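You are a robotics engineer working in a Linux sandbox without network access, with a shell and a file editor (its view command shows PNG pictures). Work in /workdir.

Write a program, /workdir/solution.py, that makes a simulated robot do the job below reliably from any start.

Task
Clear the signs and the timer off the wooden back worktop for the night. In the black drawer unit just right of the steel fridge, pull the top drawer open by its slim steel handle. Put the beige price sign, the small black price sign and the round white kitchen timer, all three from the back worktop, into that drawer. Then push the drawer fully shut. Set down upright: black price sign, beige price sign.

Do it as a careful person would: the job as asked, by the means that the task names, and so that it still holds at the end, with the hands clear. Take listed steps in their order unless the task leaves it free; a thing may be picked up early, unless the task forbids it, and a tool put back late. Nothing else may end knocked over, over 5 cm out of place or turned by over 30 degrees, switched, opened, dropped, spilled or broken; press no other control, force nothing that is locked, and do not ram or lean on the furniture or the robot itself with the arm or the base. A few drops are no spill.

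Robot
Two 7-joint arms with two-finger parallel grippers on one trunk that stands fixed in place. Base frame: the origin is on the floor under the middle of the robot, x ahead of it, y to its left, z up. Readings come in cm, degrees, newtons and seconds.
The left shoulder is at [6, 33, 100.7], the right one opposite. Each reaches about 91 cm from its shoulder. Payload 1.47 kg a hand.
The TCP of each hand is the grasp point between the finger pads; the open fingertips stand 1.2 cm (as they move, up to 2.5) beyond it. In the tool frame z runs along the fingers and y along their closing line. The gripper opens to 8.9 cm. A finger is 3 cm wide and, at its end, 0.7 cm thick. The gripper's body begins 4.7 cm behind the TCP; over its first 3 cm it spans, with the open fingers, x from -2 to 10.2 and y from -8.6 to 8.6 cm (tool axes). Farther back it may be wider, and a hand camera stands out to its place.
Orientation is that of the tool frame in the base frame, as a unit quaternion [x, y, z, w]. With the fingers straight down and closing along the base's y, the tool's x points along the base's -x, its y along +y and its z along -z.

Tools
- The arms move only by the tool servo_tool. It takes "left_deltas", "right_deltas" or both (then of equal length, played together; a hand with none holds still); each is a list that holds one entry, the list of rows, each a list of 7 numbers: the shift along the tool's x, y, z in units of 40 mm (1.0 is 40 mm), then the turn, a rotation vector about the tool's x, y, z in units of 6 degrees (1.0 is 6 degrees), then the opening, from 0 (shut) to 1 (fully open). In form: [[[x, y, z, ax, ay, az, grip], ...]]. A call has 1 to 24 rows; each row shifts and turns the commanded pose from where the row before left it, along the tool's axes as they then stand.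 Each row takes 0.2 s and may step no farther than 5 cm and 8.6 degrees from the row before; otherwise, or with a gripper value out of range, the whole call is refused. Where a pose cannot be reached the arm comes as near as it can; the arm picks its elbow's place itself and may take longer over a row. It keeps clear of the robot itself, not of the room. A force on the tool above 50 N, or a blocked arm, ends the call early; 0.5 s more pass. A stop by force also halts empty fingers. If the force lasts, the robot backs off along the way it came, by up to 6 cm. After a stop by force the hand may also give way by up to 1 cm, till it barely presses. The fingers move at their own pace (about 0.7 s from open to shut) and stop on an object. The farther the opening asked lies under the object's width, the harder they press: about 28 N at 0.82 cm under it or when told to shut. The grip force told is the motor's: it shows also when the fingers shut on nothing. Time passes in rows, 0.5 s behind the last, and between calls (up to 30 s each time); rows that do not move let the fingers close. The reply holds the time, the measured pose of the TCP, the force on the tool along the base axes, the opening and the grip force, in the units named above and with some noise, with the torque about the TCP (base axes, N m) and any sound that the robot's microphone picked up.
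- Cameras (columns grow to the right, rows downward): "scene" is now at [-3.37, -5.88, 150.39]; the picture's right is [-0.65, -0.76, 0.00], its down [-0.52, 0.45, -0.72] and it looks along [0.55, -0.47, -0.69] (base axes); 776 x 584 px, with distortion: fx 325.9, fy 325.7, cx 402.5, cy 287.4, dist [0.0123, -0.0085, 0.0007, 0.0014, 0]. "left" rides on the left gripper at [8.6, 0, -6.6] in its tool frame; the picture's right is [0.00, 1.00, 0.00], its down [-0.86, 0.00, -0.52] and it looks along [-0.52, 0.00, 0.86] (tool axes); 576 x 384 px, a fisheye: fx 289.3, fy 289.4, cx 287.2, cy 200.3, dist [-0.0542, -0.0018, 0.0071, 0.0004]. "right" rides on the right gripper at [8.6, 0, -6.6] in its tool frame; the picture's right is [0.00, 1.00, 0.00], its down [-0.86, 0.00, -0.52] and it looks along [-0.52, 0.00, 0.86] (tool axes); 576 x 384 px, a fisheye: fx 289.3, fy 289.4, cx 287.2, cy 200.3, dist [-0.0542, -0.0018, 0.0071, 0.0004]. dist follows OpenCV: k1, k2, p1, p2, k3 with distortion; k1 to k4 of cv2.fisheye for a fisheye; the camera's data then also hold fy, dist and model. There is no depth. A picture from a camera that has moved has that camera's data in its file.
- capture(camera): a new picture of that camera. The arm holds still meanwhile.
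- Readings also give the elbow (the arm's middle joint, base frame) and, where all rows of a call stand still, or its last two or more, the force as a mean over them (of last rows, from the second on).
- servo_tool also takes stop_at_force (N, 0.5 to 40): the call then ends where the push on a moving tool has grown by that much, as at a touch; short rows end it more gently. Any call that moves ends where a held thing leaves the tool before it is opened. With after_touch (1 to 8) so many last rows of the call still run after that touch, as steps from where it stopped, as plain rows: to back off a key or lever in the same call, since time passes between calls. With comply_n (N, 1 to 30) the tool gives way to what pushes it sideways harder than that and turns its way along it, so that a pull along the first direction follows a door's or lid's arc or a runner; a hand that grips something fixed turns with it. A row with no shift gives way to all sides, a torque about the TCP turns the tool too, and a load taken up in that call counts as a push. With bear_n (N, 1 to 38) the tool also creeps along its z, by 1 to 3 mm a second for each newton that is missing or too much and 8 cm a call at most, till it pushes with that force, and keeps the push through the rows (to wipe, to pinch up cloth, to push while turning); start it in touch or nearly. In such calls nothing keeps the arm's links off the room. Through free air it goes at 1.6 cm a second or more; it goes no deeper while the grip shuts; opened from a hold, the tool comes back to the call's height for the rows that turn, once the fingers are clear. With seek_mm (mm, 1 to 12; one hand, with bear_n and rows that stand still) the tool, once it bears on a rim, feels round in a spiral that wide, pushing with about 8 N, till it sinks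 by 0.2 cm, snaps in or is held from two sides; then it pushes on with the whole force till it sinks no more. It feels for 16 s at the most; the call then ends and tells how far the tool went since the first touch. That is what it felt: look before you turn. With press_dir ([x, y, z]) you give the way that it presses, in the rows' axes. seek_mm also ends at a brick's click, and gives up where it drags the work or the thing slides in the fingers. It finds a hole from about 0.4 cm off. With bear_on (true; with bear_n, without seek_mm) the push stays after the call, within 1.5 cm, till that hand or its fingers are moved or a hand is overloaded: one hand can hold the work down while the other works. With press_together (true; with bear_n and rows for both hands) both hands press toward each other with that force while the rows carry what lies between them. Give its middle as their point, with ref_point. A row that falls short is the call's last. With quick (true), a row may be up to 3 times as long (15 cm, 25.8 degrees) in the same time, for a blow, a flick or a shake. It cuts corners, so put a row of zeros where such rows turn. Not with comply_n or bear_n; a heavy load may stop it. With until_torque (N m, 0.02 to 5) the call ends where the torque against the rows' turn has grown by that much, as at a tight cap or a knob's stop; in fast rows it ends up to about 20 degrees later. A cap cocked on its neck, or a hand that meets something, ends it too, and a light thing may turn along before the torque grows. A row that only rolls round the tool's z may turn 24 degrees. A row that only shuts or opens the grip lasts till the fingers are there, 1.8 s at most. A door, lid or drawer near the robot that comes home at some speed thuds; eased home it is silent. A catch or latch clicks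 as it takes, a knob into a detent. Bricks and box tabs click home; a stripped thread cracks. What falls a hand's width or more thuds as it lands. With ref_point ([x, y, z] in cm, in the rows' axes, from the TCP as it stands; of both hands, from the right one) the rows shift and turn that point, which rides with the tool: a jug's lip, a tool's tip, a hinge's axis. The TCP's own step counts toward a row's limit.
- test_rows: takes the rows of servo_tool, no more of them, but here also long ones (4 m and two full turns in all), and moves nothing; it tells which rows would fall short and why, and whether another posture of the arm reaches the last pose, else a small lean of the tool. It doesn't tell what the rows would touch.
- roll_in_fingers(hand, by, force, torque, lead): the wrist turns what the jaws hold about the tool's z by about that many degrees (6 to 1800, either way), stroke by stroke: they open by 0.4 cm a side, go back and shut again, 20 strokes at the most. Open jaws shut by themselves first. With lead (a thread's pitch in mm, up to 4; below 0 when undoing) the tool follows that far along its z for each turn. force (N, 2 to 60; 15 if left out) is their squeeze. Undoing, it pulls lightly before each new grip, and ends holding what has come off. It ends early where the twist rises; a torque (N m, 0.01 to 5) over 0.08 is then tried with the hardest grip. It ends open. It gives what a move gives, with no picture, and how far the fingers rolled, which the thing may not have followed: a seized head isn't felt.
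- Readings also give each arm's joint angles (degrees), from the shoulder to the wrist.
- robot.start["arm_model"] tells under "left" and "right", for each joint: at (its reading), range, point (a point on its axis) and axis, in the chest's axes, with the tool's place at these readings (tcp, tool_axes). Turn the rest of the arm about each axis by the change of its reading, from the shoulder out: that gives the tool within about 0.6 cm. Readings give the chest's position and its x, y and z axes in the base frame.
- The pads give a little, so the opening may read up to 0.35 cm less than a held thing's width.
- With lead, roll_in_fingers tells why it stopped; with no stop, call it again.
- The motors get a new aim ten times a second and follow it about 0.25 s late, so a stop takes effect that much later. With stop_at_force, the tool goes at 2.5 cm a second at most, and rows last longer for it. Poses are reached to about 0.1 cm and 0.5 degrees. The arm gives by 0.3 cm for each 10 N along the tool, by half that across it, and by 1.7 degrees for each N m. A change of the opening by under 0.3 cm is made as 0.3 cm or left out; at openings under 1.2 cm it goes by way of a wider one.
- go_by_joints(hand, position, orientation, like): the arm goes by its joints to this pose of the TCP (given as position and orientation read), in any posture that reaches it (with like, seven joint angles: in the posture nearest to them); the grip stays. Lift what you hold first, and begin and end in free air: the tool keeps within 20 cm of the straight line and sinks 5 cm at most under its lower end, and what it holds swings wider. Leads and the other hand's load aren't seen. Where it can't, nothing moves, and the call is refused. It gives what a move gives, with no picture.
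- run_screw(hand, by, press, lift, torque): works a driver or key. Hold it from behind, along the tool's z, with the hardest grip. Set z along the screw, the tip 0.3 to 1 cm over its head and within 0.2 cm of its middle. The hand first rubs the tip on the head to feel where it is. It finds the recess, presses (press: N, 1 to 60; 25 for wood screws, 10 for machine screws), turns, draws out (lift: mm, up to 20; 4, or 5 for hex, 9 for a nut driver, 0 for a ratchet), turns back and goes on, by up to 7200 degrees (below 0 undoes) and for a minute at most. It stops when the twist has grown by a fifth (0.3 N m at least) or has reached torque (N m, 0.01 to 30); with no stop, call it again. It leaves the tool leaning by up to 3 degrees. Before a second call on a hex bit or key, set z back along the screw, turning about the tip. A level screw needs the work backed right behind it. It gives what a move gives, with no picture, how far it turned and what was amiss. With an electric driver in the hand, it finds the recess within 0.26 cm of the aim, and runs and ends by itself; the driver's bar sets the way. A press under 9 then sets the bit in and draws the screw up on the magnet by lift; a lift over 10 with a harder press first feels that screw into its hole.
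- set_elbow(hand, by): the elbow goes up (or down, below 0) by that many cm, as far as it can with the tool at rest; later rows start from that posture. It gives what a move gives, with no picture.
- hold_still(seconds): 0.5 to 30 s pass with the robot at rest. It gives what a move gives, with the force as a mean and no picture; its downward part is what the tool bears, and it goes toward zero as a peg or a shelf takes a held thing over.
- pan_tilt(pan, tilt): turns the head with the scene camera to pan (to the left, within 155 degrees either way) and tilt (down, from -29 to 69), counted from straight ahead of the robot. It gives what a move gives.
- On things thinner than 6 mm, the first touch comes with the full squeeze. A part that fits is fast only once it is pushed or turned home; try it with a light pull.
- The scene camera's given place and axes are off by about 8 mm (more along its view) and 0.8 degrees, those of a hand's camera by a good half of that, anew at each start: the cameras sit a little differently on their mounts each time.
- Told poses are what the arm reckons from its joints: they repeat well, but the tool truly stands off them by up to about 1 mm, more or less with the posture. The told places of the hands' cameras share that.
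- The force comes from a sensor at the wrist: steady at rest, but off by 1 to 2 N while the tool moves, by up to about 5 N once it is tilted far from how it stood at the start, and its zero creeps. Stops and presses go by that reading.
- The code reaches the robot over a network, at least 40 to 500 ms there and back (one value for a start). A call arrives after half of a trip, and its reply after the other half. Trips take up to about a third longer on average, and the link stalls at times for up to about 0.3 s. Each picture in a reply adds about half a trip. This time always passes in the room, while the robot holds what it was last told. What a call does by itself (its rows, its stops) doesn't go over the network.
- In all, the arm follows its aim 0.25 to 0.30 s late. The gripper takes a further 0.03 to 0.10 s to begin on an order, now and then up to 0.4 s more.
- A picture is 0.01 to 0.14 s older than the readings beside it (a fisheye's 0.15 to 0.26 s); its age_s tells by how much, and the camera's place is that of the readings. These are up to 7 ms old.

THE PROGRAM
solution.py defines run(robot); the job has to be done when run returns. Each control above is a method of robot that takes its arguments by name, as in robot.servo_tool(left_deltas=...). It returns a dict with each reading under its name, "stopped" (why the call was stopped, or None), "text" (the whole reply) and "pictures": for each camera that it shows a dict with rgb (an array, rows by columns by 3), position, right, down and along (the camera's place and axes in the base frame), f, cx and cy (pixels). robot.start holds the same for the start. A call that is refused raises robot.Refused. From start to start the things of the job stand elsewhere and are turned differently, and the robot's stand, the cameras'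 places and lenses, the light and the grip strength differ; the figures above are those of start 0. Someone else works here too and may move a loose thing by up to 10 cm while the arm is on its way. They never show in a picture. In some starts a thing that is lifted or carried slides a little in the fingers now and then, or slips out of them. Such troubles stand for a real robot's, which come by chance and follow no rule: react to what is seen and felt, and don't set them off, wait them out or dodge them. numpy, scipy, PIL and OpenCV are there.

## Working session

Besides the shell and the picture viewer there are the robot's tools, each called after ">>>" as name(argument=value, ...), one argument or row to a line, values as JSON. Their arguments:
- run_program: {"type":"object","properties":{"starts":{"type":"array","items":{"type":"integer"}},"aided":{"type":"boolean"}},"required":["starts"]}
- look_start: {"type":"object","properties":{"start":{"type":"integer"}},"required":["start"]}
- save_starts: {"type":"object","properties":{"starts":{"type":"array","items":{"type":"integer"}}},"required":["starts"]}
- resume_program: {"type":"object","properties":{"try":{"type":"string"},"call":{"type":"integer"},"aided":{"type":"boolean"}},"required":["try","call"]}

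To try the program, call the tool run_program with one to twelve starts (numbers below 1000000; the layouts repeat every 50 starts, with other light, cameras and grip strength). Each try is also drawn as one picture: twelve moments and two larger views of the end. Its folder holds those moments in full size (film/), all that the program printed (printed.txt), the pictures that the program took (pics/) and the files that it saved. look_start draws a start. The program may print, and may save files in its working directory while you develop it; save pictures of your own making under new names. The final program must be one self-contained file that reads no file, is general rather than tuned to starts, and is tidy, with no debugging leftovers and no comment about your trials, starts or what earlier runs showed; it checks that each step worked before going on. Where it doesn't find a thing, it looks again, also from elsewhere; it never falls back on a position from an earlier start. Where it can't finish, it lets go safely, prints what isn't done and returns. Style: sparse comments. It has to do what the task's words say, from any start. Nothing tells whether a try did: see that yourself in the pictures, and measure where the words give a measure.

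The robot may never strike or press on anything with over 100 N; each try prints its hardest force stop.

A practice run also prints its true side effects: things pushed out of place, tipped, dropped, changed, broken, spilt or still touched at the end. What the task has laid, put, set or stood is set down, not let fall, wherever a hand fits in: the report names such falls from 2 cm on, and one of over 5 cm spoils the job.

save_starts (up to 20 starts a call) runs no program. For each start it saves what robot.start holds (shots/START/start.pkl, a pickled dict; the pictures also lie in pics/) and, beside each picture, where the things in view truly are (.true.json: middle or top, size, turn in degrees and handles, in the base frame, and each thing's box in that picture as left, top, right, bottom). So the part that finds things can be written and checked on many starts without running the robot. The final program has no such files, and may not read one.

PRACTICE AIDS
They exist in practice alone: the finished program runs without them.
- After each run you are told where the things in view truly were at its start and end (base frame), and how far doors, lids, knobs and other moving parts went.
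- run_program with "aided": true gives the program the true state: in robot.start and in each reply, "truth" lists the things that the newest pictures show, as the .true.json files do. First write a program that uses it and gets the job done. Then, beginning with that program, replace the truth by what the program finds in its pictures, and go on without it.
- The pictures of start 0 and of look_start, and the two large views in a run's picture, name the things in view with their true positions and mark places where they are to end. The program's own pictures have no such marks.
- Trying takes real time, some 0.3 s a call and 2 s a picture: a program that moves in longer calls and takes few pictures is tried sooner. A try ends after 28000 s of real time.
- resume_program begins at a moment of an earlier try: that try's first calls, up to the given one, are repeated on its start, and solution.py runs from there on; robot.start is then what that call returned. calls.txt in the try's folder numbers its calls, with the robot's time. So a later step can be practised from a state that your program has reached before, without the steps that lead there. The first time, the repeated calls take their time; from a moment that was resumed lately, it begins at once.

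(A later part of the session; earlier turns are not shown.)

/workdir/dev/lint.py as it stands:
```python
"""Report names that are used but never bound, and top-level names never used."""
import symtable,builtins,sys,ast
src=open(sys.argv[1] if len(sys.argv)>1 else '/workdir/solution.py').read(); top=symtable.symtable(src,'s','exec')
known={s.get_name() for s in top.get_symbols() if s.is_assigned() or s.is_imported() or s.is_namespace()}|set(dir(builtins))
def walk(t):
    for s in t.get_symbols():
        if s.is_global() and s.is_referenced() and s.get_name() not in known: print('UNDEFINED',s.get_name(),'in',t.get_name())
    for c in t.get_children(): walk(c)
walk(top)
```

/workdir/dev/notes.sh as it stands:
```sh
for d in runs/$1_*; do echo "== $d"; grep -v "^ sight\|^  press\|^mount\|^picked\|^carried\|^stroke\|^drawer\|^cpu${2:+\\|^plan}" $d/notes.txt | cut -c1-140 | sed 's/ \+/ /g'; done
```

```bash
cd /workdir; dev/notes.sh 031 x | cut -c1-125 | awk '/^==/{n=0} {if(n++<26) print}'
```

```text
== runs/031_start72
DROP beige sign [ -4.8 -10.5 94.4 -74.7 -30.1 -0. ] t 245.40
ROOM beige sign False
STOP right 405.80 [-7.7 5.7 91.5] [] stopped in row 9 (right hand): the held thing left the tool; the commanded pose is now t
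DROP black sign [ -3.9 2.1 90.4 120.2 0.1 55.1] t 414.70
TIP black sign True right 3.91 [ -5.3 9.2 76.8 137.7] 
RECOVERED black sign t 494.00
DROP timer [ -7.3 11.8 88.6 90.7 -38.8 42.6] t 606.30
UNCONFIRMED timer
WRONG timer true [-8.2 12.9 80. ] 163.00 mine [-8.3 13. 78.5] [-8.3 13. 76.8 -0. ] 
UNCONFIRMED timer
WRONG timer true [-8.2 12.9 80. ] 163.00 mine [-9.6 14.2 78.5] [-9.6 14.2 76.8 -0. ] 
WRONG timer true [-8.2 12.9 80. ] 163.00 mine [-9.4 14.3 78.5] [-9.4 14.3 76.8 -0. ] 
RECOVERED timer t 843.50
ROOM beige sign False
UNCONFIRMED timer
WRONG timer true [-8.2 12.9 80. ] 163.00 mine [-7.4 12.2 79.9] [ -6.3 11. 76.8 -46.4] left
WRONG timer true [-8.2 12.9 80. ] 163.00 mine [-9.5 14.4 78.5] [-9.5 14.4 76.8 -0. ] 
== runs/031_start74
STOP left 234.00 [-15. 14.1 91.3] [] stopped in row 9 (left hand): the held thing left the tool; the commanded pose is now th
DROP beige sign [ -6.9 -9.2 93.7 -120. 39.9 0.1] t 244.50
WRONG beige sign true [-10.4 8.5 77.7] -106.00 mine [-10.9 7. 77.8] [ -15.2 8. 76.8 -103.6] back
SHOVE 0 [ 2.7 -0.8] beige sign left 1.46 [ -12.6 7.3 76.8 -103.6] back
TIP beige sign True left 0.87 [ -16.9 10.1 76.8 -102.6] 
RECOVERED beige sign t 333.00
STOP right 450.00 [-10.1 -7.3 97.9] [] stopped in row 24 (right hand): the held thing left the tool; the commanded pose is no
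DROP black sign [ -8.3 -12.2 91.6 -54.1 0.4 -70.2] t 454.20
TIP black sign True right 0.19 [-11. -9.8 76.8 -33.5] 
RECOVERED black sign t 528.40
DROP timer [-13. -12.5 93.2 -14.9 -0. -0.2] t 631.60
RECOVERED timer t 643.60
== runs/031_start75
DROP beige sign [ -4.2 1.4 93.2 120.1 25. 0.1] t 240.90
TIP beige sign True right 5.16 [ -2.5 -2.4 76.8 105. ] 
RECOVERED beige sign t 316.70
DROP black sign [ -3.5 13. 88.7 59.8 -0.2 -70. ] t 443.10
WIDEN black sign
SHOVE 0 [5.2 2.4] black sign right 1.24 [-11.8 6.2 76.8 -43.3] face
TIP black sign False right 3.21 [-13.9 6.1 76.8 -58.1] face
TIP black sign True left 1.67 [ -8.9 9.2 76.8 -58.1] 
RECOVERED black sign t 664.10
DROP timer [-27.2 -3.4 89. 60.4 54.8 -0.7] t 778.60
STOP right 824.50 [-21.9 -6.1 89.9] [] stopped in row 8 (right hand): the held thing left the tool; the commanded pose is now
LOST timer [-23.8 -4.7 76.8 148.8] 
RECOVERED timer t 839.80
== runs/031_start76
ALARM beige sign 13
NOT PICKED beige sign 8.87 t 144.20
NOT PICKED beige sign 8.87 t 193.70
SHOVE 5 [-20.1 21.4] beige sign right 4.20 [14.1 -8.7 91. 33.9] face
TIP beige sign True right 3.94 [ 14.9 -8.1 91. -139.7] 
STRAYS {'timer'} 21
STRAYS {'timer'} 22
DROP beige sign [ -6.9 1.8 93.8 -60.4 39.9 0.5] t 435.10
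TIP beige sign True right 1.65 [ -9.6 3.6 76.8 -74. ] 
RECOVERED beige sign t 523.30
DROP black sign [-13.1 3.9 84.2 119.9 0.1 -69.8] t 658.90
RECOVERED black sign t 694.80
DROP timer [-15.9 -2.9 89.7 -78.6 -61.7 42.9] t 800.80
WRONG timer true [-4.7 -9.2 81.2] -142.00 mine [-4.8 -9.2 78.5] [-4.8 -9.2 76.8 -0. ] 
RECOVERED timer t 814.40
== runs/031_start77
DROP beige sign [ -4.4 -7.2 93. 180. 25. -0.1] t 213.30
SHOVE 0 [2.8 1.8] beige sign left 0.33 [-12.9 2.8 76.8 -52.3] face
SHOVE 5 [ 1.8 -2.5] beige sign right 0.16 [-13.6 -1.2 76.8 -53.7] face
TIP beige sign False left 2.68 [-13.5 -1.1 76.8 -53. ] face
TIP beige sign False left 5.99 [ -7.1 4. 76.8 127.5] face
TIP beige sign False left 2.77 [-13.8 -1.2 76.8 -53.6] face
TIP beige sign False left 6.14 [ -7.1 3.9 76.8 127.3] face
TIP beige sign False left 2.77 [-13.8 -1.1 76.8 -54.6] face
SHOVE 0 [-2. -6.6] beige sign right 0.63 [ -9.1 -2.8 76.8 126.6] face
TIP beige sign True right 3.52 [-10. 0.2 76.8 -62.2] 
RECOVERED beige sign t 550.40
DROP black sign [ -18.2 -12.2 88.9 -120. 0. -69.9] t 659.50
SHOVE 5 [ 0.4 -3.8] black sign left 4.69 [-14. -7. 76.8 89.5] face
TIP black sign False left 4.25 [-14.3 -6.7 76.8 90.8] face
SHOVE 5 [ 6. -7.1] black sign right 3.28 [-14. -14. 76.8 -90.6] face
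TIP black sign True right 3.24 [-14. -13.9 76.8 90.2] 
RECOVERED black sign t 832.40
DROP timer [-18.4 -3.8 85.9 58.8 38.9 42.7] t 988.40
UNCONFIRMED timer
WRONG timer true [-17.6 -3.2 80. ] -95.00 mine [-16. -1.9 79.9] [ -17.3 -3. 76.8 -140.9] left
UNCONFIRMED timer
WRONG timer true [-17.6 -3.2 80. ] -95.00 mine [-19.3 -3.3 79.9] [-21. -3.1 76.8 176.2] left
UNCONFIRMED timer
WRONG timer true [-17.6 -3.2 80. ] -95.00 mine [-14.8 -3.5 79.9] [-13.1 -3.5 76.8 1.6] left
STRAYS {'timer'} 94
== runs/031_start79
ALARM beige sign 13
NOT PICKED beige sign 4.59 t 135.10
DROP beige sign [-3.6 6.9 93.2 29.8 24.7 0.1] t 247.50
SHOVE 5 [3.8 1. ] beige sign left 0.49 [ -12.8 1.8 76.8 -155.5] face
TIP beige sign False right 1.33 [ -12.9 1.6 76.8 -154.4] face
TIP beige sign True right 1.86 [ -9.1 -6.2 76.8 -154.3] 
RECOVERED beige sign t 412.40
DROP black sign [-11.5 10. 93.2 -30. 0. 0.1] t 513.00
TIP black sign True right 0.40 [-7.2 3.9 76.8 6.6] 
RECOVERED black sign t 578.90
DROP timer [-12.4 3.5 86.8 15.2 70. -0.3] t 699.10
STRAYS {'beige sign'} 50
RECOVERED timer t 849.00
```

```bash
cd /workdir; sed -n 1,45p runs/031_start76/notes.txt | cut -c1-150 | sed 's/ \+/ /g'; python3 dev/data.py 031_start76 '(30,-27,94)' '[11,12,13,14,15,16,17,18]' 160
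```

```text
mount [ 0. 0. -0.]
mount [-51.2 -13.2 -0.2]
mount [-52.2 -13.9 0. ]
drawer 3.30 pic 9 t 57.80
 sight mug [3, 4, 5, 6, 7, 8, 9] [ 14.4 12.7 91. -79. ] [613]
 sight jug [3, 4, 5, 6, 7, 8, 9] [ 13. 24.9 91. -99.2] [415]
 sight timer [3, 4, 5, 6, 7, 8, 9] [ 18.2 -23.5 91. -0. ] [526]
 sight beige sign [3, 4, 5, 6, 7, 8, 9] [ 25.4 -23.8 91. -105. ] [701]
 sight black sign [3, 4, 5, 6, 7, 8, 9] [25.7 -3.3 91. 52.3] [232]
stroke right 28.81 1.16
drawer 28.40 pic 10 t 98.30
plan timer right 1.86 8.90 pitch 70.00 [0. 0.] 0.80 [-10.9 -12.5 76.8 -15. ] cpu 2
 sight beige sign [11] [ 25.5 -23.8 91. -104.4] [289, 85, 81, 55, 48]
 sight beige sign [11, 12] [ 25.3 -23.8 91. -103.1] [380, 72, 70, 39, 24]
plan beige sign left 11.02 8.90 pitch 49.00 [15. 46.] 4.84 [-12.9 5. 76.8 -90. ] cpu 15
ALARM beige sign 13
NOT PICKED beige sign 8.87 t 144.20
 sight beige sign [14] [ 32.9 -30.2 91. -100.6] [291, 123, 71, 56, 54]
 sight beige sign [14, 15] [ 33. -30.2 91. -100.1] [505, 86, 64, 59, 51]
plan beige sign right 18.44 8.90 pitch 41.00 [-45. 56.] 4.56 [ -10.9 12.5 76.8 -135. ] cpu 3
NOT PICKED beige sign 8.87 t 193.70
 sight beige sign [17] [ 29.7 -23.2 91. -146.8] face [310, 203, 83, 36, 35]
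 sight beige sign [17, 18] [ 29.6 -23.2 91. -146.1] face [504, 253, 91, 78, 77]
 press 4.80 [ 30.3 -25.1 94.1] 0.00
SHOVE 5 [-20.1 21.4] beige sign right 4.20 [14.1 -8.7 91. 33.9] face
 sight beige sign [19] [14.9 -8.2 91. 40.2] face [304, 200, 140, 106, 105]
 sight beige sign [19, 20] [14.9 -8.1 91. 40.3] face [291, 168, 121, 92, 92]
 press 4.40 [13.1 -7.9 97.4] 0.00
TIP beige sign True right 3.94 [ 14.9 -8.1 91. -139.7] 
 sight beige sign [21] [ 13.6 -7.1 91. -142.5] [387, 121, 120, 120, 88]
 sight beige sign [21, 22] [ 13.6 -7.1 91. -142.5] [640, 89, 86, 80, 64]
STRAYS {'timer'} 21
STRAYS {'timer'} 22
 sight timer [23] [ 16.6 -23.6 91. -0. ] [174, 57]
 sight timer [23, 24] [ 16.7 -23.6 91. -0. ] [334, 58]
plan beige sign right 1.07 4.60 pitch 73.00 [0. 0.] 1.04 [ -12.9 12.5 76.8 -135. ] cpu 1
picked beige sign 0.29 t 354.30
 press 4.40 [-13.9 10. 81.8] 0.29
carried beige sign [ -13. 12.5 76.8 -134.8] 
 sight beige sign [26] [ -13.4 12.6 76.8 -135. ] [203, 84, 75, 69, 57]
 sight beige sign [26, 27] [ -13.1 12.5 76.8 -134.1] [351, 116, 115, 75, 58]
plan beige sign right 0.47 4.60 pitch 78.00 [0. 0.] 1.93 [-14.9 0. 76.8 -60. ] cpu 1
picked beige sign 0.29 t 422.50
DROP beige sign [ -6.9 1.8 93.8 -60.4 39.9 0.5] t 435.10
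 sight beige sign [29] [-22.3 -10.5 76.8 -92.9] [43, 34, 31, 20, -5]
```

View /tmp/sheet.png

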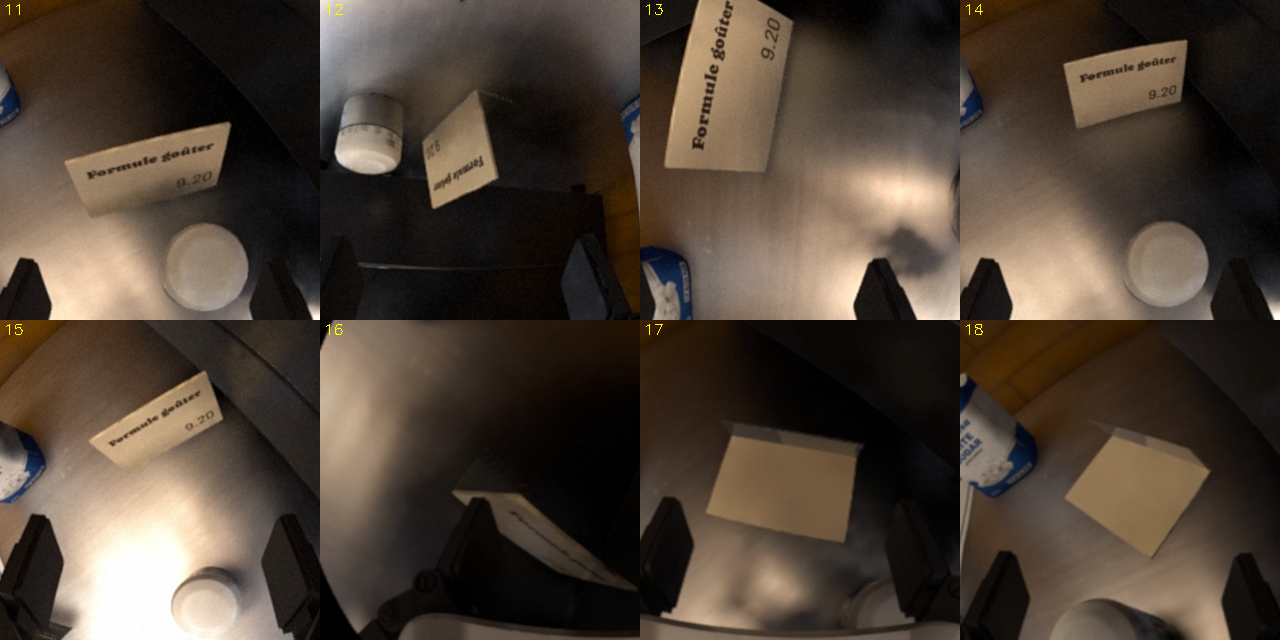

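```bash
cd /workdir; ls; ls src dev; wc -l src/*.py; cat dev/build.sh
```

```text
__pycache__
dev
old
pics
runs
shots
solution.py
src
start0
tab.py
dev:
__pycache__
all.sh
base.py
build.sh
caps.txt
carve.pkl
carve.py
carve2.py
data.py
fake.py
fing.py
lines.py
lint.py
mont.py
notes.sh
offline.py
ov.py
prof.py
sheet.py
state.py
truth.py
viz.py

src:
a_geom.py
b_plan.py
c_vision.py
d_body.py
e_watch.py
f_job.py
x_drop.py
y_debug.py
  432 src/a_geom.py
  354 src/b_plan.py
  255 src/c_vision.py
  116 src/d_body.py
  231 src/e_watch.py
  266 src/f_job.py
   34 src/x_drop.py
  100 src/y_debug.py
 1788 total
#!/bin/bash
cd /workdir/src; cat "$@" > /workdir/solution.py; python3 -m py_compile /workdir/solution.py && wc -l /workdir/solution.py
python3 /workdir/dev/lint.py
```

```bash
cd /workdir; cat src/a_geom.py src/b_plan.py
```

```text
"""Put the two price signs and the kitchen timer into the top drawer and shut it.

Lengths are in cm, angles in degrees, poses are 4x4 matrices (often in batches).
The work is done in the counter's frame, which is found in the pictures: its origin
is on the floor under the worktop's front edge, level with the middle of the drawer
unit; x points to the wall, y to the left, z up.
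"""
import copy
from collections import namedtuple
from itertools import islice

import cv2
import numpy as np
from scipy.spatial import cKDTree
from scipy.spatial.transform import Rotation

HANDS = ('left', 'right')
OTHER = {'left': 'right', 'right': 'left'}
TIMER, BLACK, BEIGE, MUG, JUG = 'timer', 'black sign', 'beige sign', 'mug', 'jug'
STOWING_ORDER = (BEIGE, BLACK, TIMER)
WORKTOP, DRAWER_FLOOR, HANDLE_HEIGHT = 91.0, 76.8, 80.5
OPEN = 8.9
FINGERTIP = 2.47
BELOW = np.array([0, 0, -1.0])
# Clear L-shaped stands: width, length of the leaning plate, depth of the foot, lean.
STANDS = {BEIGE: (12.0, 8.25, 4.0, 12.0), BLACK: (7.8, 5.9, 2.55, 16.0)}
UPRIGHT, ON_BACK, ON_FACE, ON_LEFT, ON_RIGHT = SIGN_ATTITUDES = 'upright', 'back', 'face', 'left', 'right'
ATTITUDES = {BEIGE: SIGN_ATTITUDES, BLACK: SIGN_ATTITUDES, TIMER: (UPRIGHT, ON_LEFT), MUG: (UPRIGHT,), JUG: (UPRIGHT,)}
TIMER_RADIUS, TIMER_HEIGHT = 3.1, 6.3
GRIP_WIDTHS = {BEIGE: 0.3, BLACK: 0.3, TIMER: 6.2}
OPENINGS = {BEIGE: (3.0, 4.6, 6.8, OPEN), BLACK: (3.0, 4.6, 6.8, OPEN), TIMER: (OPEN,)}
RELEASES = {BEIGE: 3.6, BLACK: 3.6, TIMER: 8.4}
HANDLE_OPENING = 3.4
# Twists and rocks that a pinch may give a sign, and the least that such a plan costs.
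PINCH_KINDS = [((0,), (0,), 0), ((-30, -15, 0, 15, 30), (-24, -12, 0, 12, 24), 5),
               ((-45, -30, -15, 0, 15, 30, 45), (-48, -36, 36, 46, 56, 64), 9)]

# Furniture, as x, y and z ranges.
WORKTOP_SLAB = (0, 60, -77, 250, 87.5, WORKTOP)
CLUTTER = (0, 42, -38, 41, WORKTOP, 101.5)
TOWEL = (29, 60, -2, 24, WORKTOP, 92)
ON_WORKTOP = [
    (5.5, 60, -74, -38, 91, 103),       # oven base
    (1, 60, -74, -37.5, 103, 166),      # oven
    (-4, 1, -73, -38, 132.5, 136.5),    # oven handle
    (4, 60, 41, 130, 91, 147),          # espresso machine
    (-4, 4, 58, 130, 104, 135),         # its levers
    (34, 60, 24, 41, 91, 126),          # milk carton and grinder
    (41.3, 49, -17.2, -6.8, 91, 106),   # sugar
]
FURNITURE = ON_WORKTOP + [
    (4, 60, -77, 250, 0, 87.5),         # cabinets
    (0, 60, -77, 250, 87.5, 88.5),      # worktop's overhang
    (-1, 4, -11, 11, 0, 68),            # lower drawer handles
    (-1, 4, 24.5, 250, 0, 87.5),        # fridge
    (-1, 4, -77, -62, 0, 87.5),         # cupboard handle
    (41, 60, -29, 15, 114, 146),        # shelf and vase
    (58, 70, -77, 250, 91, 220),        # wall
    (0, 60, -77, 52, 164, 220),         # hood
    (-200, 60, -200, -110, 0, 200),     # display case
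    (-200, -112, -200, 250, 0, 200),    # front counter
]
# The robot's plate, mast and head, in its base frame.
PLATE = (-13, 17.5, -46, 46, 66, 74.5)
MAST = [(-13.5, -6.5, -3.5, 3.5, 74, 146), (-16, 2, -9, 9, 141, 160)]

# Capsules round the right arm at zero angles, from the shoulder: link, two ends, radius.
ARM_CAPSULES = [
    (0, (0, 0, -22), (0, 0, -12), 6.0), (1, (0, -4, 0), (0, 4, 0), 5.4), (1, (0, -1, -7), (0, -1, -7), 5.2),
    (2, (0, 8, 0), (0, 7, 9), 5.2), (2, (0, 2, 11), (0, 0, 20), 5.0),
    (3, (2, 1, 24), (5.2, 3, 29.3), 4.9), (3, (5.2, -2.5, 29.3), (5.2, -2.5, 29.3), 4.9),
    (4, (5.2, -7.5, 29.3), (-2.5, -6.5, 37), 4.6), (4, (-2.5, -1, 39), (-2.5, 0, 49), 4.9),
    (5, (-2.5, -3, 53), (-2.5, -6.3, 57), 3.5), (5, (-2.5, -6.3, 60), (-2.5, -6, 63.5), 4.0),
    (6, (-2.5, -2, 63.5), (-2.5, 2.5, 63.5), 4.3), (6, (-6, 1, 64), (-6.5, 0, 67.5), 4.4),
    (6, (-10.1, 0, 63), (-10.1, 0, 69), 4.3),
]
# Balls round the gripper's body and camera, in the tool frame: x, y, z, radius.
PALM_BALLS = [(x, y, -6.5, 2.3) for x in (-0.7, 0.7) for y in (-3.2, 0, 3.2)] + [
    (0, -2.2, -9.5, 3.3), (0, 2.2, -9.5, 3.3), (0, -1.4, -13, 3.8), (0, 1.4, -13, 3.8), (0, 0, -17, 4.1),
    (0, -4.8, -16.4, 1.2), (0, 4.8, -16.4, 1.2), (-4.2, 0, -10, 2.5), (6, 0, -10.6, 1.3), (9, 0, -8.2, 2.4)]
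# Balls along a finger: x, y outward from the pad, z from the tip, radius.
FINGER_BALLS = [(x, r, z, r) for z, r in ((-0.4, 0.4), (-1.3, 0.55)) for x in (-1.1, 0, 1.1)] + [
    (x, r, z, r) for z, r in ((-2.4, 0.7), (-3.5, 0.8)) for x in (-0.8, 0.8)] + [
    (0, 1.5, -4.9, 1.3), (0, 2.6, -5.6, 1.4)]
FINGER_MARGIN, PALM_MARGIN, ARM_MARGIN = 0.3, 0.7, 1.6
JOINT_LOW = np.array([-170, -85, -150, 27, -168, -82, -170.0])
JOINT_HIGH = np.array([170, 110, 150, 160, 168, 150, 170.0])
JOINT_LEVER = np.radians([70, 70, 40, 50, 25, 27, 12])


class Failure(Exception):
    pass


def unit(v):
    return v / np.maximum(np.linalg.norm(v, axis=-1, keepdims=True), 1e-9)


def angle_between(directions, other):
    return np.degrees(np.arccos(np.clip(directions @ other, -1, 1)))


def grid(*axes):
    return [a.ravel() for a in np.meshgrid(*axes, indexing='ij')]


def stack(*parts):
    return np.stack(np.broadcast_arrays(*parts), -1).astype(float)


def pose(p=(0, 0, 0), R=np.eye(3)):
    p, R = np.asarray(p, float), np.asarray(R, float)
    T = np.zeros(np.broadcast_shapes(p.shape[:-1], R.shape[:-2]) + (4, 4))
    T[..., :3, :3], T[..., :3, 3], T[..., 3, 3] = R, p, 1
    return T


def shift(x=0, y=0, z=0):
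    return pose(stack(x, y, z))


def turn(axis, degrees):
    i = 'xyz'.index(axis)
    j, k = (i + 1) % 3, (i + 2) % 3
    a = np.radians(degrees)
    T = pose(np.zeros(np.shape(a) + (3,)))
    T[..., j, j] = T[..., k, k] = np.cos(a)
    T[..., k, j], T[..., j, k] = np.sin(a), -np.sin(a)
    return T


def level(rows, z=0):
    """Poses from rows of x, y and yaw."""
    rows = np.asarray(rows, float)
    return shift(rows[..., 0], rows[..., 1], z) @ turn('z', rows[..., 2])


def inverse(T):
    R = np.swapaxes(T[..., :3, :3], -1, -2)
    return pose(-(R @ T[..., :3, 3:])[..., 0], R)


def apply(T, points):
    return np.asarray(points) @ np.swapaxes(T[..., :3, :3], -1, -2) + T[..., None, :3, 3]


def rotation_vector(T):
    return Rotation.from_matrix(T[..., :3, :3]).as_rotvec(degrees=True)


def apart(A, B):
    """Distance and angle between two poses."""
    D = inverse(A) @ B
    return np.linalg.norm(D[:3, 3]), np.linalg.norm(rotation_vector(D))


DOWN = turn('y', 180)
HAND_CAMERA = pose((8.6, 0, -6.6)) @ turn('y', -31.1) @ turn('z', 90)


class Solid:
    """A box, grown by `rim` in its own x and y; a cylinder is a grown line."""

    def __init__(self, ranges, frame=np.eye(4), rim=0.0):
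        low, high = np.reshape(ranges, (3, 2)).T
        self.frame = frame @ pose((low + high) / 2)
        self.half, self.rim = (high - low) / 2, rim
        reach = np.abs(self.frame[:3, :3]) @ (self.half + (rim, rim, 0))
        self.low, self.high = self.frame[:3, 3] - reach, self.frame[:3, 3] + reach

    def distance(self, points):
        d = np.abs((points - self.frame[:3, 3]) @ self.frame[:3, :3]) - self.half
        side = np.hypot(np.maximum(d[..., 0], 0), np.maximum(d[..., 1], 0)) - self.rim
        side += np.minimum(np.maximum(d[..., 0], d[..., 1]), 0)
        outside = np.hypot(np.maximum(side, 0), np.maximum(d[..., 2], 0))
        return outside + np.minimum(np.maximum(side, d[..., 2]), 0)


def gaps(centres, radii, solids, enough=3.0):
    """For each set of balls, its distance from each solid."""
    gap = np.full((len(centres), len(solids) + 1), enough)
    if len(centres):
        low = centres.min(0) - radii[:, None] - enough
        high = centres.max(0) + radii[:, None] + enough
        for i, solid in enumerate(solids):
            near = np.all((low < solid.high) & (high > solid.low), 1)
            if near.any():
                gap[:, i] = np.minimum((solid.distance(centres[:, near]) - radii[near]).min(1), enough)
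    return gap


def drawer_solids(out):
    frame = shift(-out)
    return [Solid(r, frame) for r in [
        (4, 5.8, -24, 24, 69, 87.5), (5.8, 6.9, -21.2, 21.2, 74, 84.4),
        (5.8, 50, 20, 21.2, 74, 84.4), (5.8, 50, -21.2, -20, 74, 84.4),
        (-0.6, 0.6, -10, 10, 79.9, 81.1), (0, 4, 7.5, 8.5, 80, 81), (0, 4, -8.5, -7.5, 80, 81)]]


def supports(out):
    return [Solid(WORKTOP_SLAB), Solid((5.8, 50, -21, 21, 74, DRAWER_FLOOR), shift(-out))]


def in_drawer(T):
    return bool(T[2, 3] < WORKTOP - 5)


def thing_solids(name, T):
    """A sign's frame is at the middle of its plate's lower edge, y to the back."""
    if name in STANDS:
        width, length, depth, lean = STANDS[name]
        return [Solid((-width / 2, width / 2, -0.25, 0.25, 0, length), T @ turn('x', -lean)),
                Solid((-width / 2, width / 2, 0, depth, 0, 0.3), T)]
    if name == TIMER:
        return [Solid((0, 0, 0, 0, 0, TIMER_HEIGHT), T, TIMER_RADIUS)]
    return [Solid((0, 0, 0, 0, 0, 10), T, 4.2), Solid((0, 7, 0, 0, 1, 9.5), T, 1.2)]


def resting(name, attitude):
    """A thing's pose in a level frame; a sign that lies flat has the edge that it tips over on the frame's x axis."""
    if attitude == UPRIGHT:
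        return np.eye(4)
    if attitude in (ON_LEFT, ON_RIGHT):
        return shift(z=STANDS[name][0] / 2 if name in STANDS else TIMER_RADIUS) @ turn('y', 90 if attitude == ON_RIGHT else -90)
    _, length, depth, lean = STANDS[name]
    if attitude == ON_FACE:
        return turn('z', 180) @ turn('x', 90 + lean)
    top = apply(turn('x', -lean), [(0, 0, length)])[0]
    return turn('x', -90 - np.degrees(np.arctan2(depth - top[1], top[2]))) @ shift(y=-depth)


def attitude_of(name, T):
    """How the thing lies, and the level frame that it lies in."""
    attitude = max(ATTITUDES[name], key=lambda a: resting(name, a)[2, :3] @ T[2, :3])
    return attitude, T @ inverse(resting(name, attitude))


def thing_balls(name):
    if name not in STANDS:
        angle, z = grid(np.radians(np.arange(0, 360, 30)), (0.6, 3.1, 5.7))
        return stack(2.55 * np.cos(angle), 2.55 * np.sin(angle), z, 0.6)
    width, length, depth, lean = STANDS[name]
    across = np.linspace(0.3 - width / 2, width / 2 - 0.3, 7)
    x, z = grid(across, np.linspace(0.3, length - 0.3, 4))
    points = np.vstack([apply(turn('x', -lean), stack(x, 0, z)), stack(across, depth - 0.3, 0.3)])
    return np.column_stack([points, np.full(len(points), 0.3)])


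def middle(name, T):
    return apply(T, thing_balls(name)[:, :3]).mean(0)


def turned_round(name, T):
    """A sign that lies on its face looks the same end for end."""
    centre = apply(T @ turn('x', -STANDS[name][3]), [(0, 0, STANDS[name][1] / 2)])[0]
    return pose(centre) @ turn('z', 180) @ pose(-centre) @ T


def gripper_balls(width):
    """Balls round the gripper at this opening, their radii with the margin to keep."""
    tip = 1.2 + np.sqrt(5.5 ** 2 - (width / 2 - 0.85) ** 2) - 4.16
    finger = np.array(FINGER_BALLS) + (0, width / 2, tip, FINGER_MARGIN)
    knuckle = (0, 4.0 + 3.1 * width / OPEN, -4.4 - 2.2 * width / OPEN, 1.4 + FINGER_MARGIN)
    side = np.vstack([finger, knuckle])
    return np.vstack([side, side * (1, -1, 1, 1), np.array(PALM_BALLS) + (0, 0, 0, PALM_MARGIN)])


def ball_clearance(balls, poses, solids):
    flat = poses.reshape(-1, 4, 4)
    return gaps(apply(flat, balls[:, :3]), balls[:, 3], solids).min(1).reshape(poses.shape[:-2])


class Arm:
    def __init__(self, start, hand):
        model = start['arm_model'][hand]
        chest = pose(start['chest position'], np.transpose(start['chest axes']))
        axes = unit(np.array(model['axis']) @ chest[:3, :3].T)
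        points = apply(chest, model['point'])
        tool = chest @ pose(model['tcp'], Rotation.from_matrix(np.transpose(model['tool_axes'])).as_matrix())
        for i in reversed(range(7)):
            R = Rotation.from_rotvec(-model['at'][i] * axes[i], degrees=True).as_matrix()
            back = pose(points[i] - R @ points[i], R)
            axes[i + 1:], points[i + 1:], tool = axes[i + 1:] @ R.T, apply(back, points[i + 1:]), back @ tool
        self.axes, self.points, self.zero = axes, points, tool
        self.cross = np.cross(np.eye(3), axes[:, None])
        self.mount = np.eye(4)
        mirror = (1, -1 if hand == 'left' else 1, 1)
        balls = [(link, *(points[0] + p * mirror), radius) for link, a, b, radius in ARM_CAPSULES
                 for p in np.linspace(a, b, 1 + int(np.ceil(np.linalg.norm(np.subtract(a, b)) / 4.6)))]
        self.link, self.shape = np.array(balls)[:, 0].astype(int), np.array(balls)[:, 1:]
        spread = np.random.default_rng(0).normal(size=(60000, 7)) * (60, 35, 35, 45, 55, 50, 130)
        q = spread + (10, 15, 0, 95, 0, 45, 0)
        self.library = q[np.all((q > JOINT_LOW) & (q < JOINT_HIGH), 1)]
        self.index = cKDTree(self.features(self.tool(self.library)))

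    @staticmethod
    def features(T):
        return np.concatenate([T[:, :3, 3], 25 * T[:, :3, 2], 14 * T[:, :3, 0]], 1)

    @property
    def shoulder(self):
        return apply(self.mount, self.points[:1])[0]

    def links(self, q):
        q = np.radians(np.atleast_2d(q))[..., None, None]
        R = np.eye(3) + np.sin(q) * self.cross + (1 - np.cos(q)) * (self.cross @ self.cross)
        joints = pose(self.points - (R @ self.points[..., None])[..., 0], R)
        links = [np.broadcast_to(self.mount, (len(q), 4, 4))]
        for i in range(7):
            links.append(links[-1] @ joints[:, i])
        return np.stack(links, 1)

    def tool(self, q):
        return self.links(q)[:, 7] @ self.zero

    def within_reach(self, T):
        s = apply(inverse(T), self.shoulder[None])[..., 0, :]
        return np.hypot(np.hypot(s[..., 0], s[..., 1]) - 7.6, s[..., 2] + 24.7) < 64.8

    def seeds(self, T, count):
        return self.library[self.index.query(self.features(inverse(self.mount) @ T), count)[1]]

    def solve(self, T, q, steps=25):
        """Damped least squares from q; gives the angles and whether they reach T."""
        q = np.array(q, float)
        error = np.zeros(len(q))
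        todo = np.arange(len(q))
        for _ in range(steps):
            if not len(todo):
                break
            links = self.links(q[todo])
            now = links[:, 7] @ self.zero
            spin = rotation_vector(T[todo] @ np.swapaxes(pose(R=now[:, :3, :3]), 1, 2))
            miss = np.concatenate([T[todo, :3, 3] - now[:, :3, 3], 25 * np.radians(spin)], 1)
            error[todo] = np.linalg.norm(miss, axis=1)
            axes = (links[:, 1:, :3, :3] @ self.axes[..., None])[..., 0]
            points = apply(links[:, 1:], self.points[:, None])[:, :, 0]
            J = np.concatenate([np.cross(axes, now[:, None, :3, 3] - points), 25 * axes], 2)
            damping = (0.3 + 3 * error[todo])[:, None, None] * np.eye(6)
            step = J @ np.linalg.solve(np.swapaxes(J, 1, 2) @ J + damping, miss[..., None])
            q[todo] = np.clip(q[todo] + np.degrees(step[..., 0]), JOINT_LOW - 4, JOINT_HIGH + 4)
            todo = todo[error[todo] > 0.03]
        return q, (error < 0.1) & np.all((q > JOINT_LOW - 3) & (q < JOINT_HIGH + 3), 1)
< truncated lines 344-529 >
...], room + others, room + bases + others
    normal = (T @ turn('x', -STANDS[name][3]))[:3, 1] if name in STANDS else np.zeros(3)
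    up = unit(-BELOW - normal[2] * normal)
    cost = cost + (angle_between(tools[:, 0, :3, 2], -up) / 78) ** 2
    rise, back = np.array([5.5, 5.5, 5.5, 3.7, 1.8, 0]), np.array([5, 2.5, 0, 0, 0, 0])
    ways = np.concatenate([pose(rise[:, None] * up) @ tools[:, :1] @ shift(z=-back), tools[:, -1:]], 1)
    index = np.nonzero(arm.within_reach(ways).all(1) & np.isfinite(cost))[0]
    hold = inverse(stages[:, -1]) @ tools[:, -1]
    shut = gripper_balls(GRIP_WIDTHS[name])
    palm = ball_clearance(shut[-len(PALM_BALLS):], hold[index], thing_solids(name, np.eye(4))) + 1.0
    gap = np.minimum(ball_clearance(shut, tools[index, -1], solids), palm)
    index, gap = index[gap > 0], gap[gap > 0]
    swept = ball_clearance(thing_balls(name), stages[index, ::2], walls)
    gap = np.minimum(gap, np.where(swept < swept[:, :1] - 0.1, swept, 3).min(1))
    found = []
    for opening in OPENINGS[name]:
        fits = (gap > 0) & (spans[index, 0] < opening) & (spans[index, 0] > opening - 5)
        some, balls = index[fits], gripper_balls(opening)
        around = np.minimum(ball_clearance(balls, ways[some, :-1], walls).min(1),
                            ball_clearance(balls, ways[some, -2], bases) * 3)
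        inside = ball_clearance(balls[:-len(PALM_BALLS)], ways[some, :-1], thing_solids(name, T)).min(1)
        total = cost[some] + tightness(np.minimum(gap[fits], around)) + tightness(inside + 0.1) + 0.05 * opening
        best = cheapest(total, 480)
        best = np.concatenate([best[:100], best[100::5]])
        which, path, strain = postures(arm, ways[some[best], ::-1], opening, solids)
        total = total[best[which]] + strain
        for k in cheapest(total, 300):
            i = some[best[which[k]]]
            found.append(Grasp(hand, ways[i, :-1], path[k, ::-1], opening, tools[i], spans[i],
                               stages[i, -1], hold[i], total[k]))
    return found


def distinct(name, candidates, count):
    def differ(a, b):
        if name == TIMER:
            return np.abs(a.hold[2, :3] - b.hold[2, :3]).max() > 0.1
        return np.abs(a.path[-1] - b.path[-1])[3:].max() > 14

    chosen = []
    for grasp in sorted(candidates, key=lambda g: g.cost):
        if all(grasp.hand != g.hand or differ(grasp, g) for g in chosen):
            chosen.append(grasp)
            if len(chosen) == count:
                break
    return chosen


def drawer_spots(name, out, avoid):
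    x, y, yaw = grid(np.arange(9.5 - out, -2, 2.0), np.arange(-15, 16, 2.5), np.arange(-180, 180, 15))
    spots = stack(x, y, DRAWER_FLOOR, yaw, 0, 0)
    crowding = np.clip(1.5 - ball_clearance(thing_balls(name), placed(spots), avoid), 0, 2)
    return spots, 0.05 * (15 - np.abs(y)) + 2 * crowding


def worktop_spots(name, arms, tried):
    """Places near the front where a thing can be taken afresh from above."""
    x, y, yaw = grid((4.5 if name == TIMER else 6.5, 10, 14, 18), np.arange(-27, 34, 4), np.arange(-180, 180, 15))
    costs = []
    for arm in arms.values():
        dx, dy = x - arm.shoulder[0], y - arm.shoulder[1]
        across = np.abs(np.sin(np.arctan2(dy, dx) - np.radians(yaw))) * (name in STANDS)
        costs.append(np.maximum(np.hypot(dx, dy) - 60, 0) * (0.15 + 0.4 * across))
    again = sum(np.maximum(14 - np.hypot(x - T[0, 3], y - T[1, 3]), 0) for T in tried)
    return stack(x, y, WORKTOP, yaw, 0, 0), np.min(costs, 0) + 0.2 * np.maximum(-18 - y, 0) + again


def plan_carry(arm, q, name, seat, hold, spots, room, bases, others):
    """A way that keeps the thing low and over the worktop or the drawer, to one of the spots.

    Ways are rows of the tool's place and the thing's yaw, rock and roll.
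    """
    width, release = GRIP_WIDTHS[name], RELEASES[name]
    walls, solids, wrist = room + others, room + bases + others, pose(R=hold[:3, :3])
    thing, shut = thing_balls(name), gripper_balls(width)
    ends, cost = spots
    gap = ball_clearance(thing, placed(ends), walls)
    ends, cost = ends[gap > 1.2], (cost + 0.5 * (3 - gap) ** 2)[gap > 1.2]
    tool = placed(ends) @ hold
    ends[:, :3] = tool[:, :3, 3]
    floor = ball_clearance(shut, tool, bases)
    gap = ball_clearance(gripper_balls(release), shift(z=np.array([0, 4, 8])) @ tool[:, None], walls).min(1)
    cost = cost + tightness(np.where((floor > -0.2) & arm.within_reach(shift(z=9) @ tool), gap - 0.5, -1))
    start = np.concatenate([(seat @ hold)[:3, 3], placement(seat)[3:]])
    swing = (ends[:, 3] - start[3] + 180) % 360 - 180
    ends, swing = np.tile(ends, (2, 1)), np.concatenate([swing, swing - 360 * np.sign(swing)])
    ends[:, 3] = start[3] + swing
    cost = np.tile(cost, 2) + np.abs(swing) / 150
    best = np.concatenate([cheapest(np.where(np.round(swing / 30) == k, cost, np.inf), 60)[::4] for k in range(-8, 9)])
    if not len(best):
        return None
    ends, cost = ends[best], cost[best]
    direct = placed(sweep([np.tile(start, (len(ends), 1)), ends], [9])) @ wrist
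    path, good = arm.follow(direct, np.tile(q, (len(ends), 1)))
    cost[good] += path_cost(arm, path[good, -1:], release, solids)
    best = cheapest(np.where(good, cost, np.inf), 30)[::3]
    if not len(best):
        return None

    pick, height, retreat, early, lane = grid(best, (0, 5.5, 10), (0, 8), (0, 0.6), (0, 1))
    ends, cost = ends[pick], cost[pick] + 0.25 * height + 0.03 * retreat
    first = np.tile(start, (len(pick), 1))
    lifted = first + (0, 0, 1.6, 0, 0, 0)
    raised, above = lifted.copy(), ends.copy()
    raised[:, :2] -= retreat[:, None] * (seat @ hold)[:2, 2]
    raised[:, 2] = above[:, 2] = max(WORKTOP + hold[2, 3], start[2]) + 2.2 + height
    via = raised + early[:, None] * (above - raised)
    via[:, 0] = np.minimum(raised[:, 0], np.maximum(ends[:, 0], 4))
    via[:, 1] = np.where(lane, ends[:, 1], np.clip(raised[:, 1], -15, 15))
    keys = [first, lifted, raised, via, above, ends]
    fine = placed(sweep(keys, (1, 8, 22, 18, 10))) @ wrist
    gap = np.minimum(ball_clearance(thing, fine @ inverse(hold), walls), ball_clearance(shut, fine, walls))
    slid = ball_clearance(thing, shift(z=-3.5) @ fine @ inverse(hold), others)
    gap = np.minimum(gap, np.maximum(slid, 0) + 0.7)
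    gap += np.maximum(1.2 - gap[:, :1], 0) * np.clip(1.5 - np.arange(gap.shape[1]) / 16, 0, 1)
    under = ball_clearance(thing, fine[:, 1:-4] @ inverse(hold), bases).min(1)
    cost = cost + tightness(np.where(under > 0.3, gap.min(1) - 0.6, -1))
    for best in np.split(cheapest(cost, len(cost)), [20, 70]):
        if len(best):
            ways = placed(sweep([key[best] for key in keys], (1, 3, 8, 8, 4))) @ wrist
            path, good = arm.follow(ways, np.tile(q, (len(best), 1)))
            total = np.where(good, cost[best], np.inf)
            total[good] += path_cost(arm, path[good], width, solids)
            for k in cheapest(total, 1):
                return Carry(ways[k], ways[k, -1] @ inverse(hold), total[k])
    return None


def plan_stroke(arms, start, goal, rooms):
    """The hold on the handle that takes the drawer farthest from `start` toward `goal`."""
    pitch, swing, side, flip = grid((15, 25, 35, 45, 55, 62), np.arange(-45, 46, 15), (-4, 0, 4), (0, 180))
    hold = shift(0, side, HANDLE_HEIGHT) @ turn('y', 90 + pitch) @ turn('z', 90) @ turn('y', swing) @ turn('z', flip)
    hold = hold @ shift(z=-0.3)
    cost = ((pitch - 48) / 22) ** 2 + (swing / 40) ** 2 + 0.05 * np.abs(side)
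    balls, retreat = gripper_balls(HANDLE_OPENING), shift(z=-np.array([7.0, 3.5, 0]))
    front = ball_clearance(balls, hold[:, None] @ retreat, drawer_solids(0)[:4]).min(1)
    for end in np.linspace(goal, start, 7)[:-1]:
        outs = np.linspace(start, end, 8)
        ways = np.concatenate([shift(-start) @ hold[:, None] @ retreat[:-1], shift(-outs) @ hold[:, None],
                               shift(-end) @ hold[:, None] @ retreat[1::-1]], 1)
        found = []
        for hand, arm in arms.items():
            solids = rooms[hand] + supports(0)
            tight = cost + tightness(np.minimum(front, ball_clearance(balls, ways, solids).min(1)))
            index = cheapest(tight, 300)
            which, path, strain = postures(arm, ways[index], HANDLE_OPENING, solids, 6)
            for k, out in ((1, start), (5, outs[3]), (9, end)):
                strain += tightness(arm.clearance(path[:, k], HANDLE_OPENING, drawer_solids(out), hand=False))
            total = tight[index[which]] + strain
            found += [(total[k], hand, ways[index[which[k]]], path[k], end) for k in cheapest(total, 5)]
        for _, *stroke in sorted(found, key=lambda f: f[0]):
            yield stroke


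def plan_touch(arms, frame, points, leans, overhang, rooms, own=()):
    """The cheapest way to lead the shut fingertips through the points; they reach `overhang` behind them.

    The hand is to be clear of the `own` solids at the last point but one.
    """
    lean, slant, roll = grid(leans, np.arange(-60, 61, 15), (0, 90, 180, 270))
    half = np.where(roll % 180, 1.5, 0.7)
    tip = shift(y=np.minimum(overhang - half, half - 0.45)) @ turn('x', lean) @ turn('y', 180 + slant) @ turn('z', roll)
    ways = frame @ pose(points) @ (tip @ shift(z=-FINGERTIP))[:, None]
    balls, found = gripper_balls(0), []
    cost = (slant / 35) ** 2 + ((lean - np.mean(leans)) / np.ptp(leans) * 2) ** 2 + 2 * np.maximum(overhang - 2 * half, 0)
    cost += tightness(ball_clearance(balls, ways[:, -2], own) + 1.0)
    for hand, arm in arms.items():
        total = cost + tightness(ball_clearance(balls, ways, rooms[hand]).min(1))
        best = cheapest(np.where(arm.within_reach(ways).all(1), total, np.inf), 40)
        which, path, strain = postures(arm, ways[best], 0, rooms[hand], 3)
        total = total[best[which]] + strain
        found += [Touch(hand, ways[best[which[k]]], path[k], total[k]) for k in cheapest(total, 1)]
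    return min(found, key=lambda touch: touch.cost, default=None)


def crest(name, attitude):
    """The highest edge of a fallen sign, in its level frame."""
    return apply(resting(name, attitude), [(0, STANDS[name][2] * (attitude == ON_FACE), 0)])[0]


def standing(name, attitude, frame):
    """Where a fallen sign comes to stand when it is tipped onto its foot."""
    return frame @ (shift(y=-STANDS[name][2] - 0.5) if attitude == ON_BACK else turn('z', 180))


def plan_righting(arms, name, attitude, frame, rooms):
    """Bearing on the crest of a fallen sign and drawing it away from the plate tips the sign onto its foot."""
    depth, upright = STANDS[name][2], standing(name, attitude, frame)
    if ball_clearance(thing_balls(name), upright[None], rooms['left'])[0] < 0.8:
        return None
    end = (0, -depth - 0.5, -SINK[attitude] * depth)
    points = crest(name, attitude) + np.array([(0, 0, 9), (0, 0, 2), (0, 0, 0), end, (0, end[1] - 1, 9)])
    if attitude == ON_BACK:
        return plan_touch(arms, frame, points, (-10, 0, 10, 20), 0.9, rooms)
    return plan_touch(arms, frame, points, (-10, 0, 10), 0.6 * depth, rooms, thing_solids(name, upright @ shift(y=-1))[:1])


def plan_shoves(arms, name, attitude, frame, rooms, places):
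    """Ways to bring a fallen sign to a near place with room to right it, each with the force to bear on it.

    The fingers push its foot from either side, or drag it by its plate or its crest.
    """
    width, length, _, lean = STANDS[name]
    moves = places - apply(frame, [(0, 2, 0)])[0] * (1, 1, 0) - (0, 0, frame[2, 3])
    body = resting(name, attitude)
    gap = ball_clearance(thing_balls(name), pose(moves) @ frame @ body, rooms['left'])
    for move in moves[cheapest(np.linalg.norm(moves, axis=1) + 3 * tightness(gap - 1.0), 14)]:
        righting = np.linalg.norm(move) > 1.5 and plan_righting(arms, name, attitude, pose(move) @ frame, rooms)
        if not righting or righting.cost > 6:
            continue
        foot = thing_solids(name, pose(move) @ frame @ body)[1:] * (attitude == ON_FACE)
        move = move @ frame[:3, :3]
        ahead = unit(move)[1]
        options = []
        for x in (0, -0.3 * width, 0.3 * width):
            if ahead > 0.6:
                options.append(((x, 0, 0.8), move + (0, 0.9, 0), 15, -0.9, (), 0))
            if ahead < -0.6 and attitude == ON_FACE:
                options.append(((x, 3.2, 1.0), move - (0, 1.4, 0), 15, 3, foot, 0))
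        for part in (0 if attitude == ON_BACK and ahead > 0 else 0.4, 0.7):
            options.append((apply(body @ turn('x', -lean), [(0, 0, part * length)])[0], move, 45, 0.8, foot, 5))
        for point, way, tilt, overhang, own, force in options:
            steps = np.array([0.5 * way + (0, 0, 11), (0, 0, 2.5 if force else 5), (0, 0, 0), way, way + (0, 0, 11)])
            shove = plan_touch(arms, frame, point + steps, np.arange(-tilt, tilt + 1, 15), overhang, rooms, own)
            if shove:
                yield shove, force
                break


def rest_posture(arm, partner, room):
    """A folded posture that leaves the other arm and the head's view free."""
    swing, lean, bend, wrist = grid(np.arange(-90, 91, 15), (-35, -20), (95, 120, 145), (25, 55, 90))
    q = stack(swing, lean, 0, bend, 0, wrist, 0)
    x, y, z = grid((-25, 0, 25), (-25, 0, 25), (85, 105, 125))
    sources = [partner.shoulder, partner.shoulder + (0, 0, 25), apply(arm.mount, [(-3, 0, 150)])[0]]
    busy = np.concatenate([np.linspace(source, stack(x, y, z), 8).reshape(-1, 3) for source in sources])
    distance = cKDTree(busy).query(arm.balls(q, OPEN)[0][:, arm.link.tolist().index(3):])[0]
    gap = arm.clearance(q, OPEN, room)
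    cost = np.maximum(32 - distance, 0).mean(1) + 0.5 * np.maximum(25 - distance.min(1), 0) + np.abs(swing) / 25
    return q[np.argmin(cost + tightness(gap - 1.2))]


def plan_views(arms, target, distance, wish, rooms, now):
    """Hands and postures from which a hand camera looks at the target; `wish` prices the directions to look in."""
    heading, pitch = grid(np.arange(-90, 91, 15), np.arange(25, 80, 10))
    lines = pose(target) @ turn('z', heading) @ turn('y', 90 + pitch)
    k, farther, roll = grid(np.arange(len(lines)), (0, 5, 11), (-40, 0, 40, 180))
    tools = lines[k] @ shift(z=-distance - farther) @ turn('z', roll - 90) @ turn('x', -6) @ inverse(HAND_CAMERA)
    cost, found = wish(lines[:, :3, 2])[k] + (farther / 8) ** 2 + np.abs(roll) / 80, []
    for hand, arm in arms.items():
        gap = ball_clearance(gripper_balls(OPEN), tools, rooms[hand])
        total = np.where(arm.within_reach(tools), cost + tightness(gap - 1.5), np.inf)
        best = cheapest(total, 300)
        best = np.concatenate([best[:50], best[50::5]])
        which, path, strain = postures(arm, tools[best, None], OPEN, rooms[hand], 3)
        total = total[best[which]] + 2 * strain + joint_distance(path[:, 0], now[hand]) / 60
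        found += [(total[k], hand, path[k, 0]) for k in cheapest(total, 2)]
    return [view[1:] for view in sorted(found, key=lambda f: f[0])]
```

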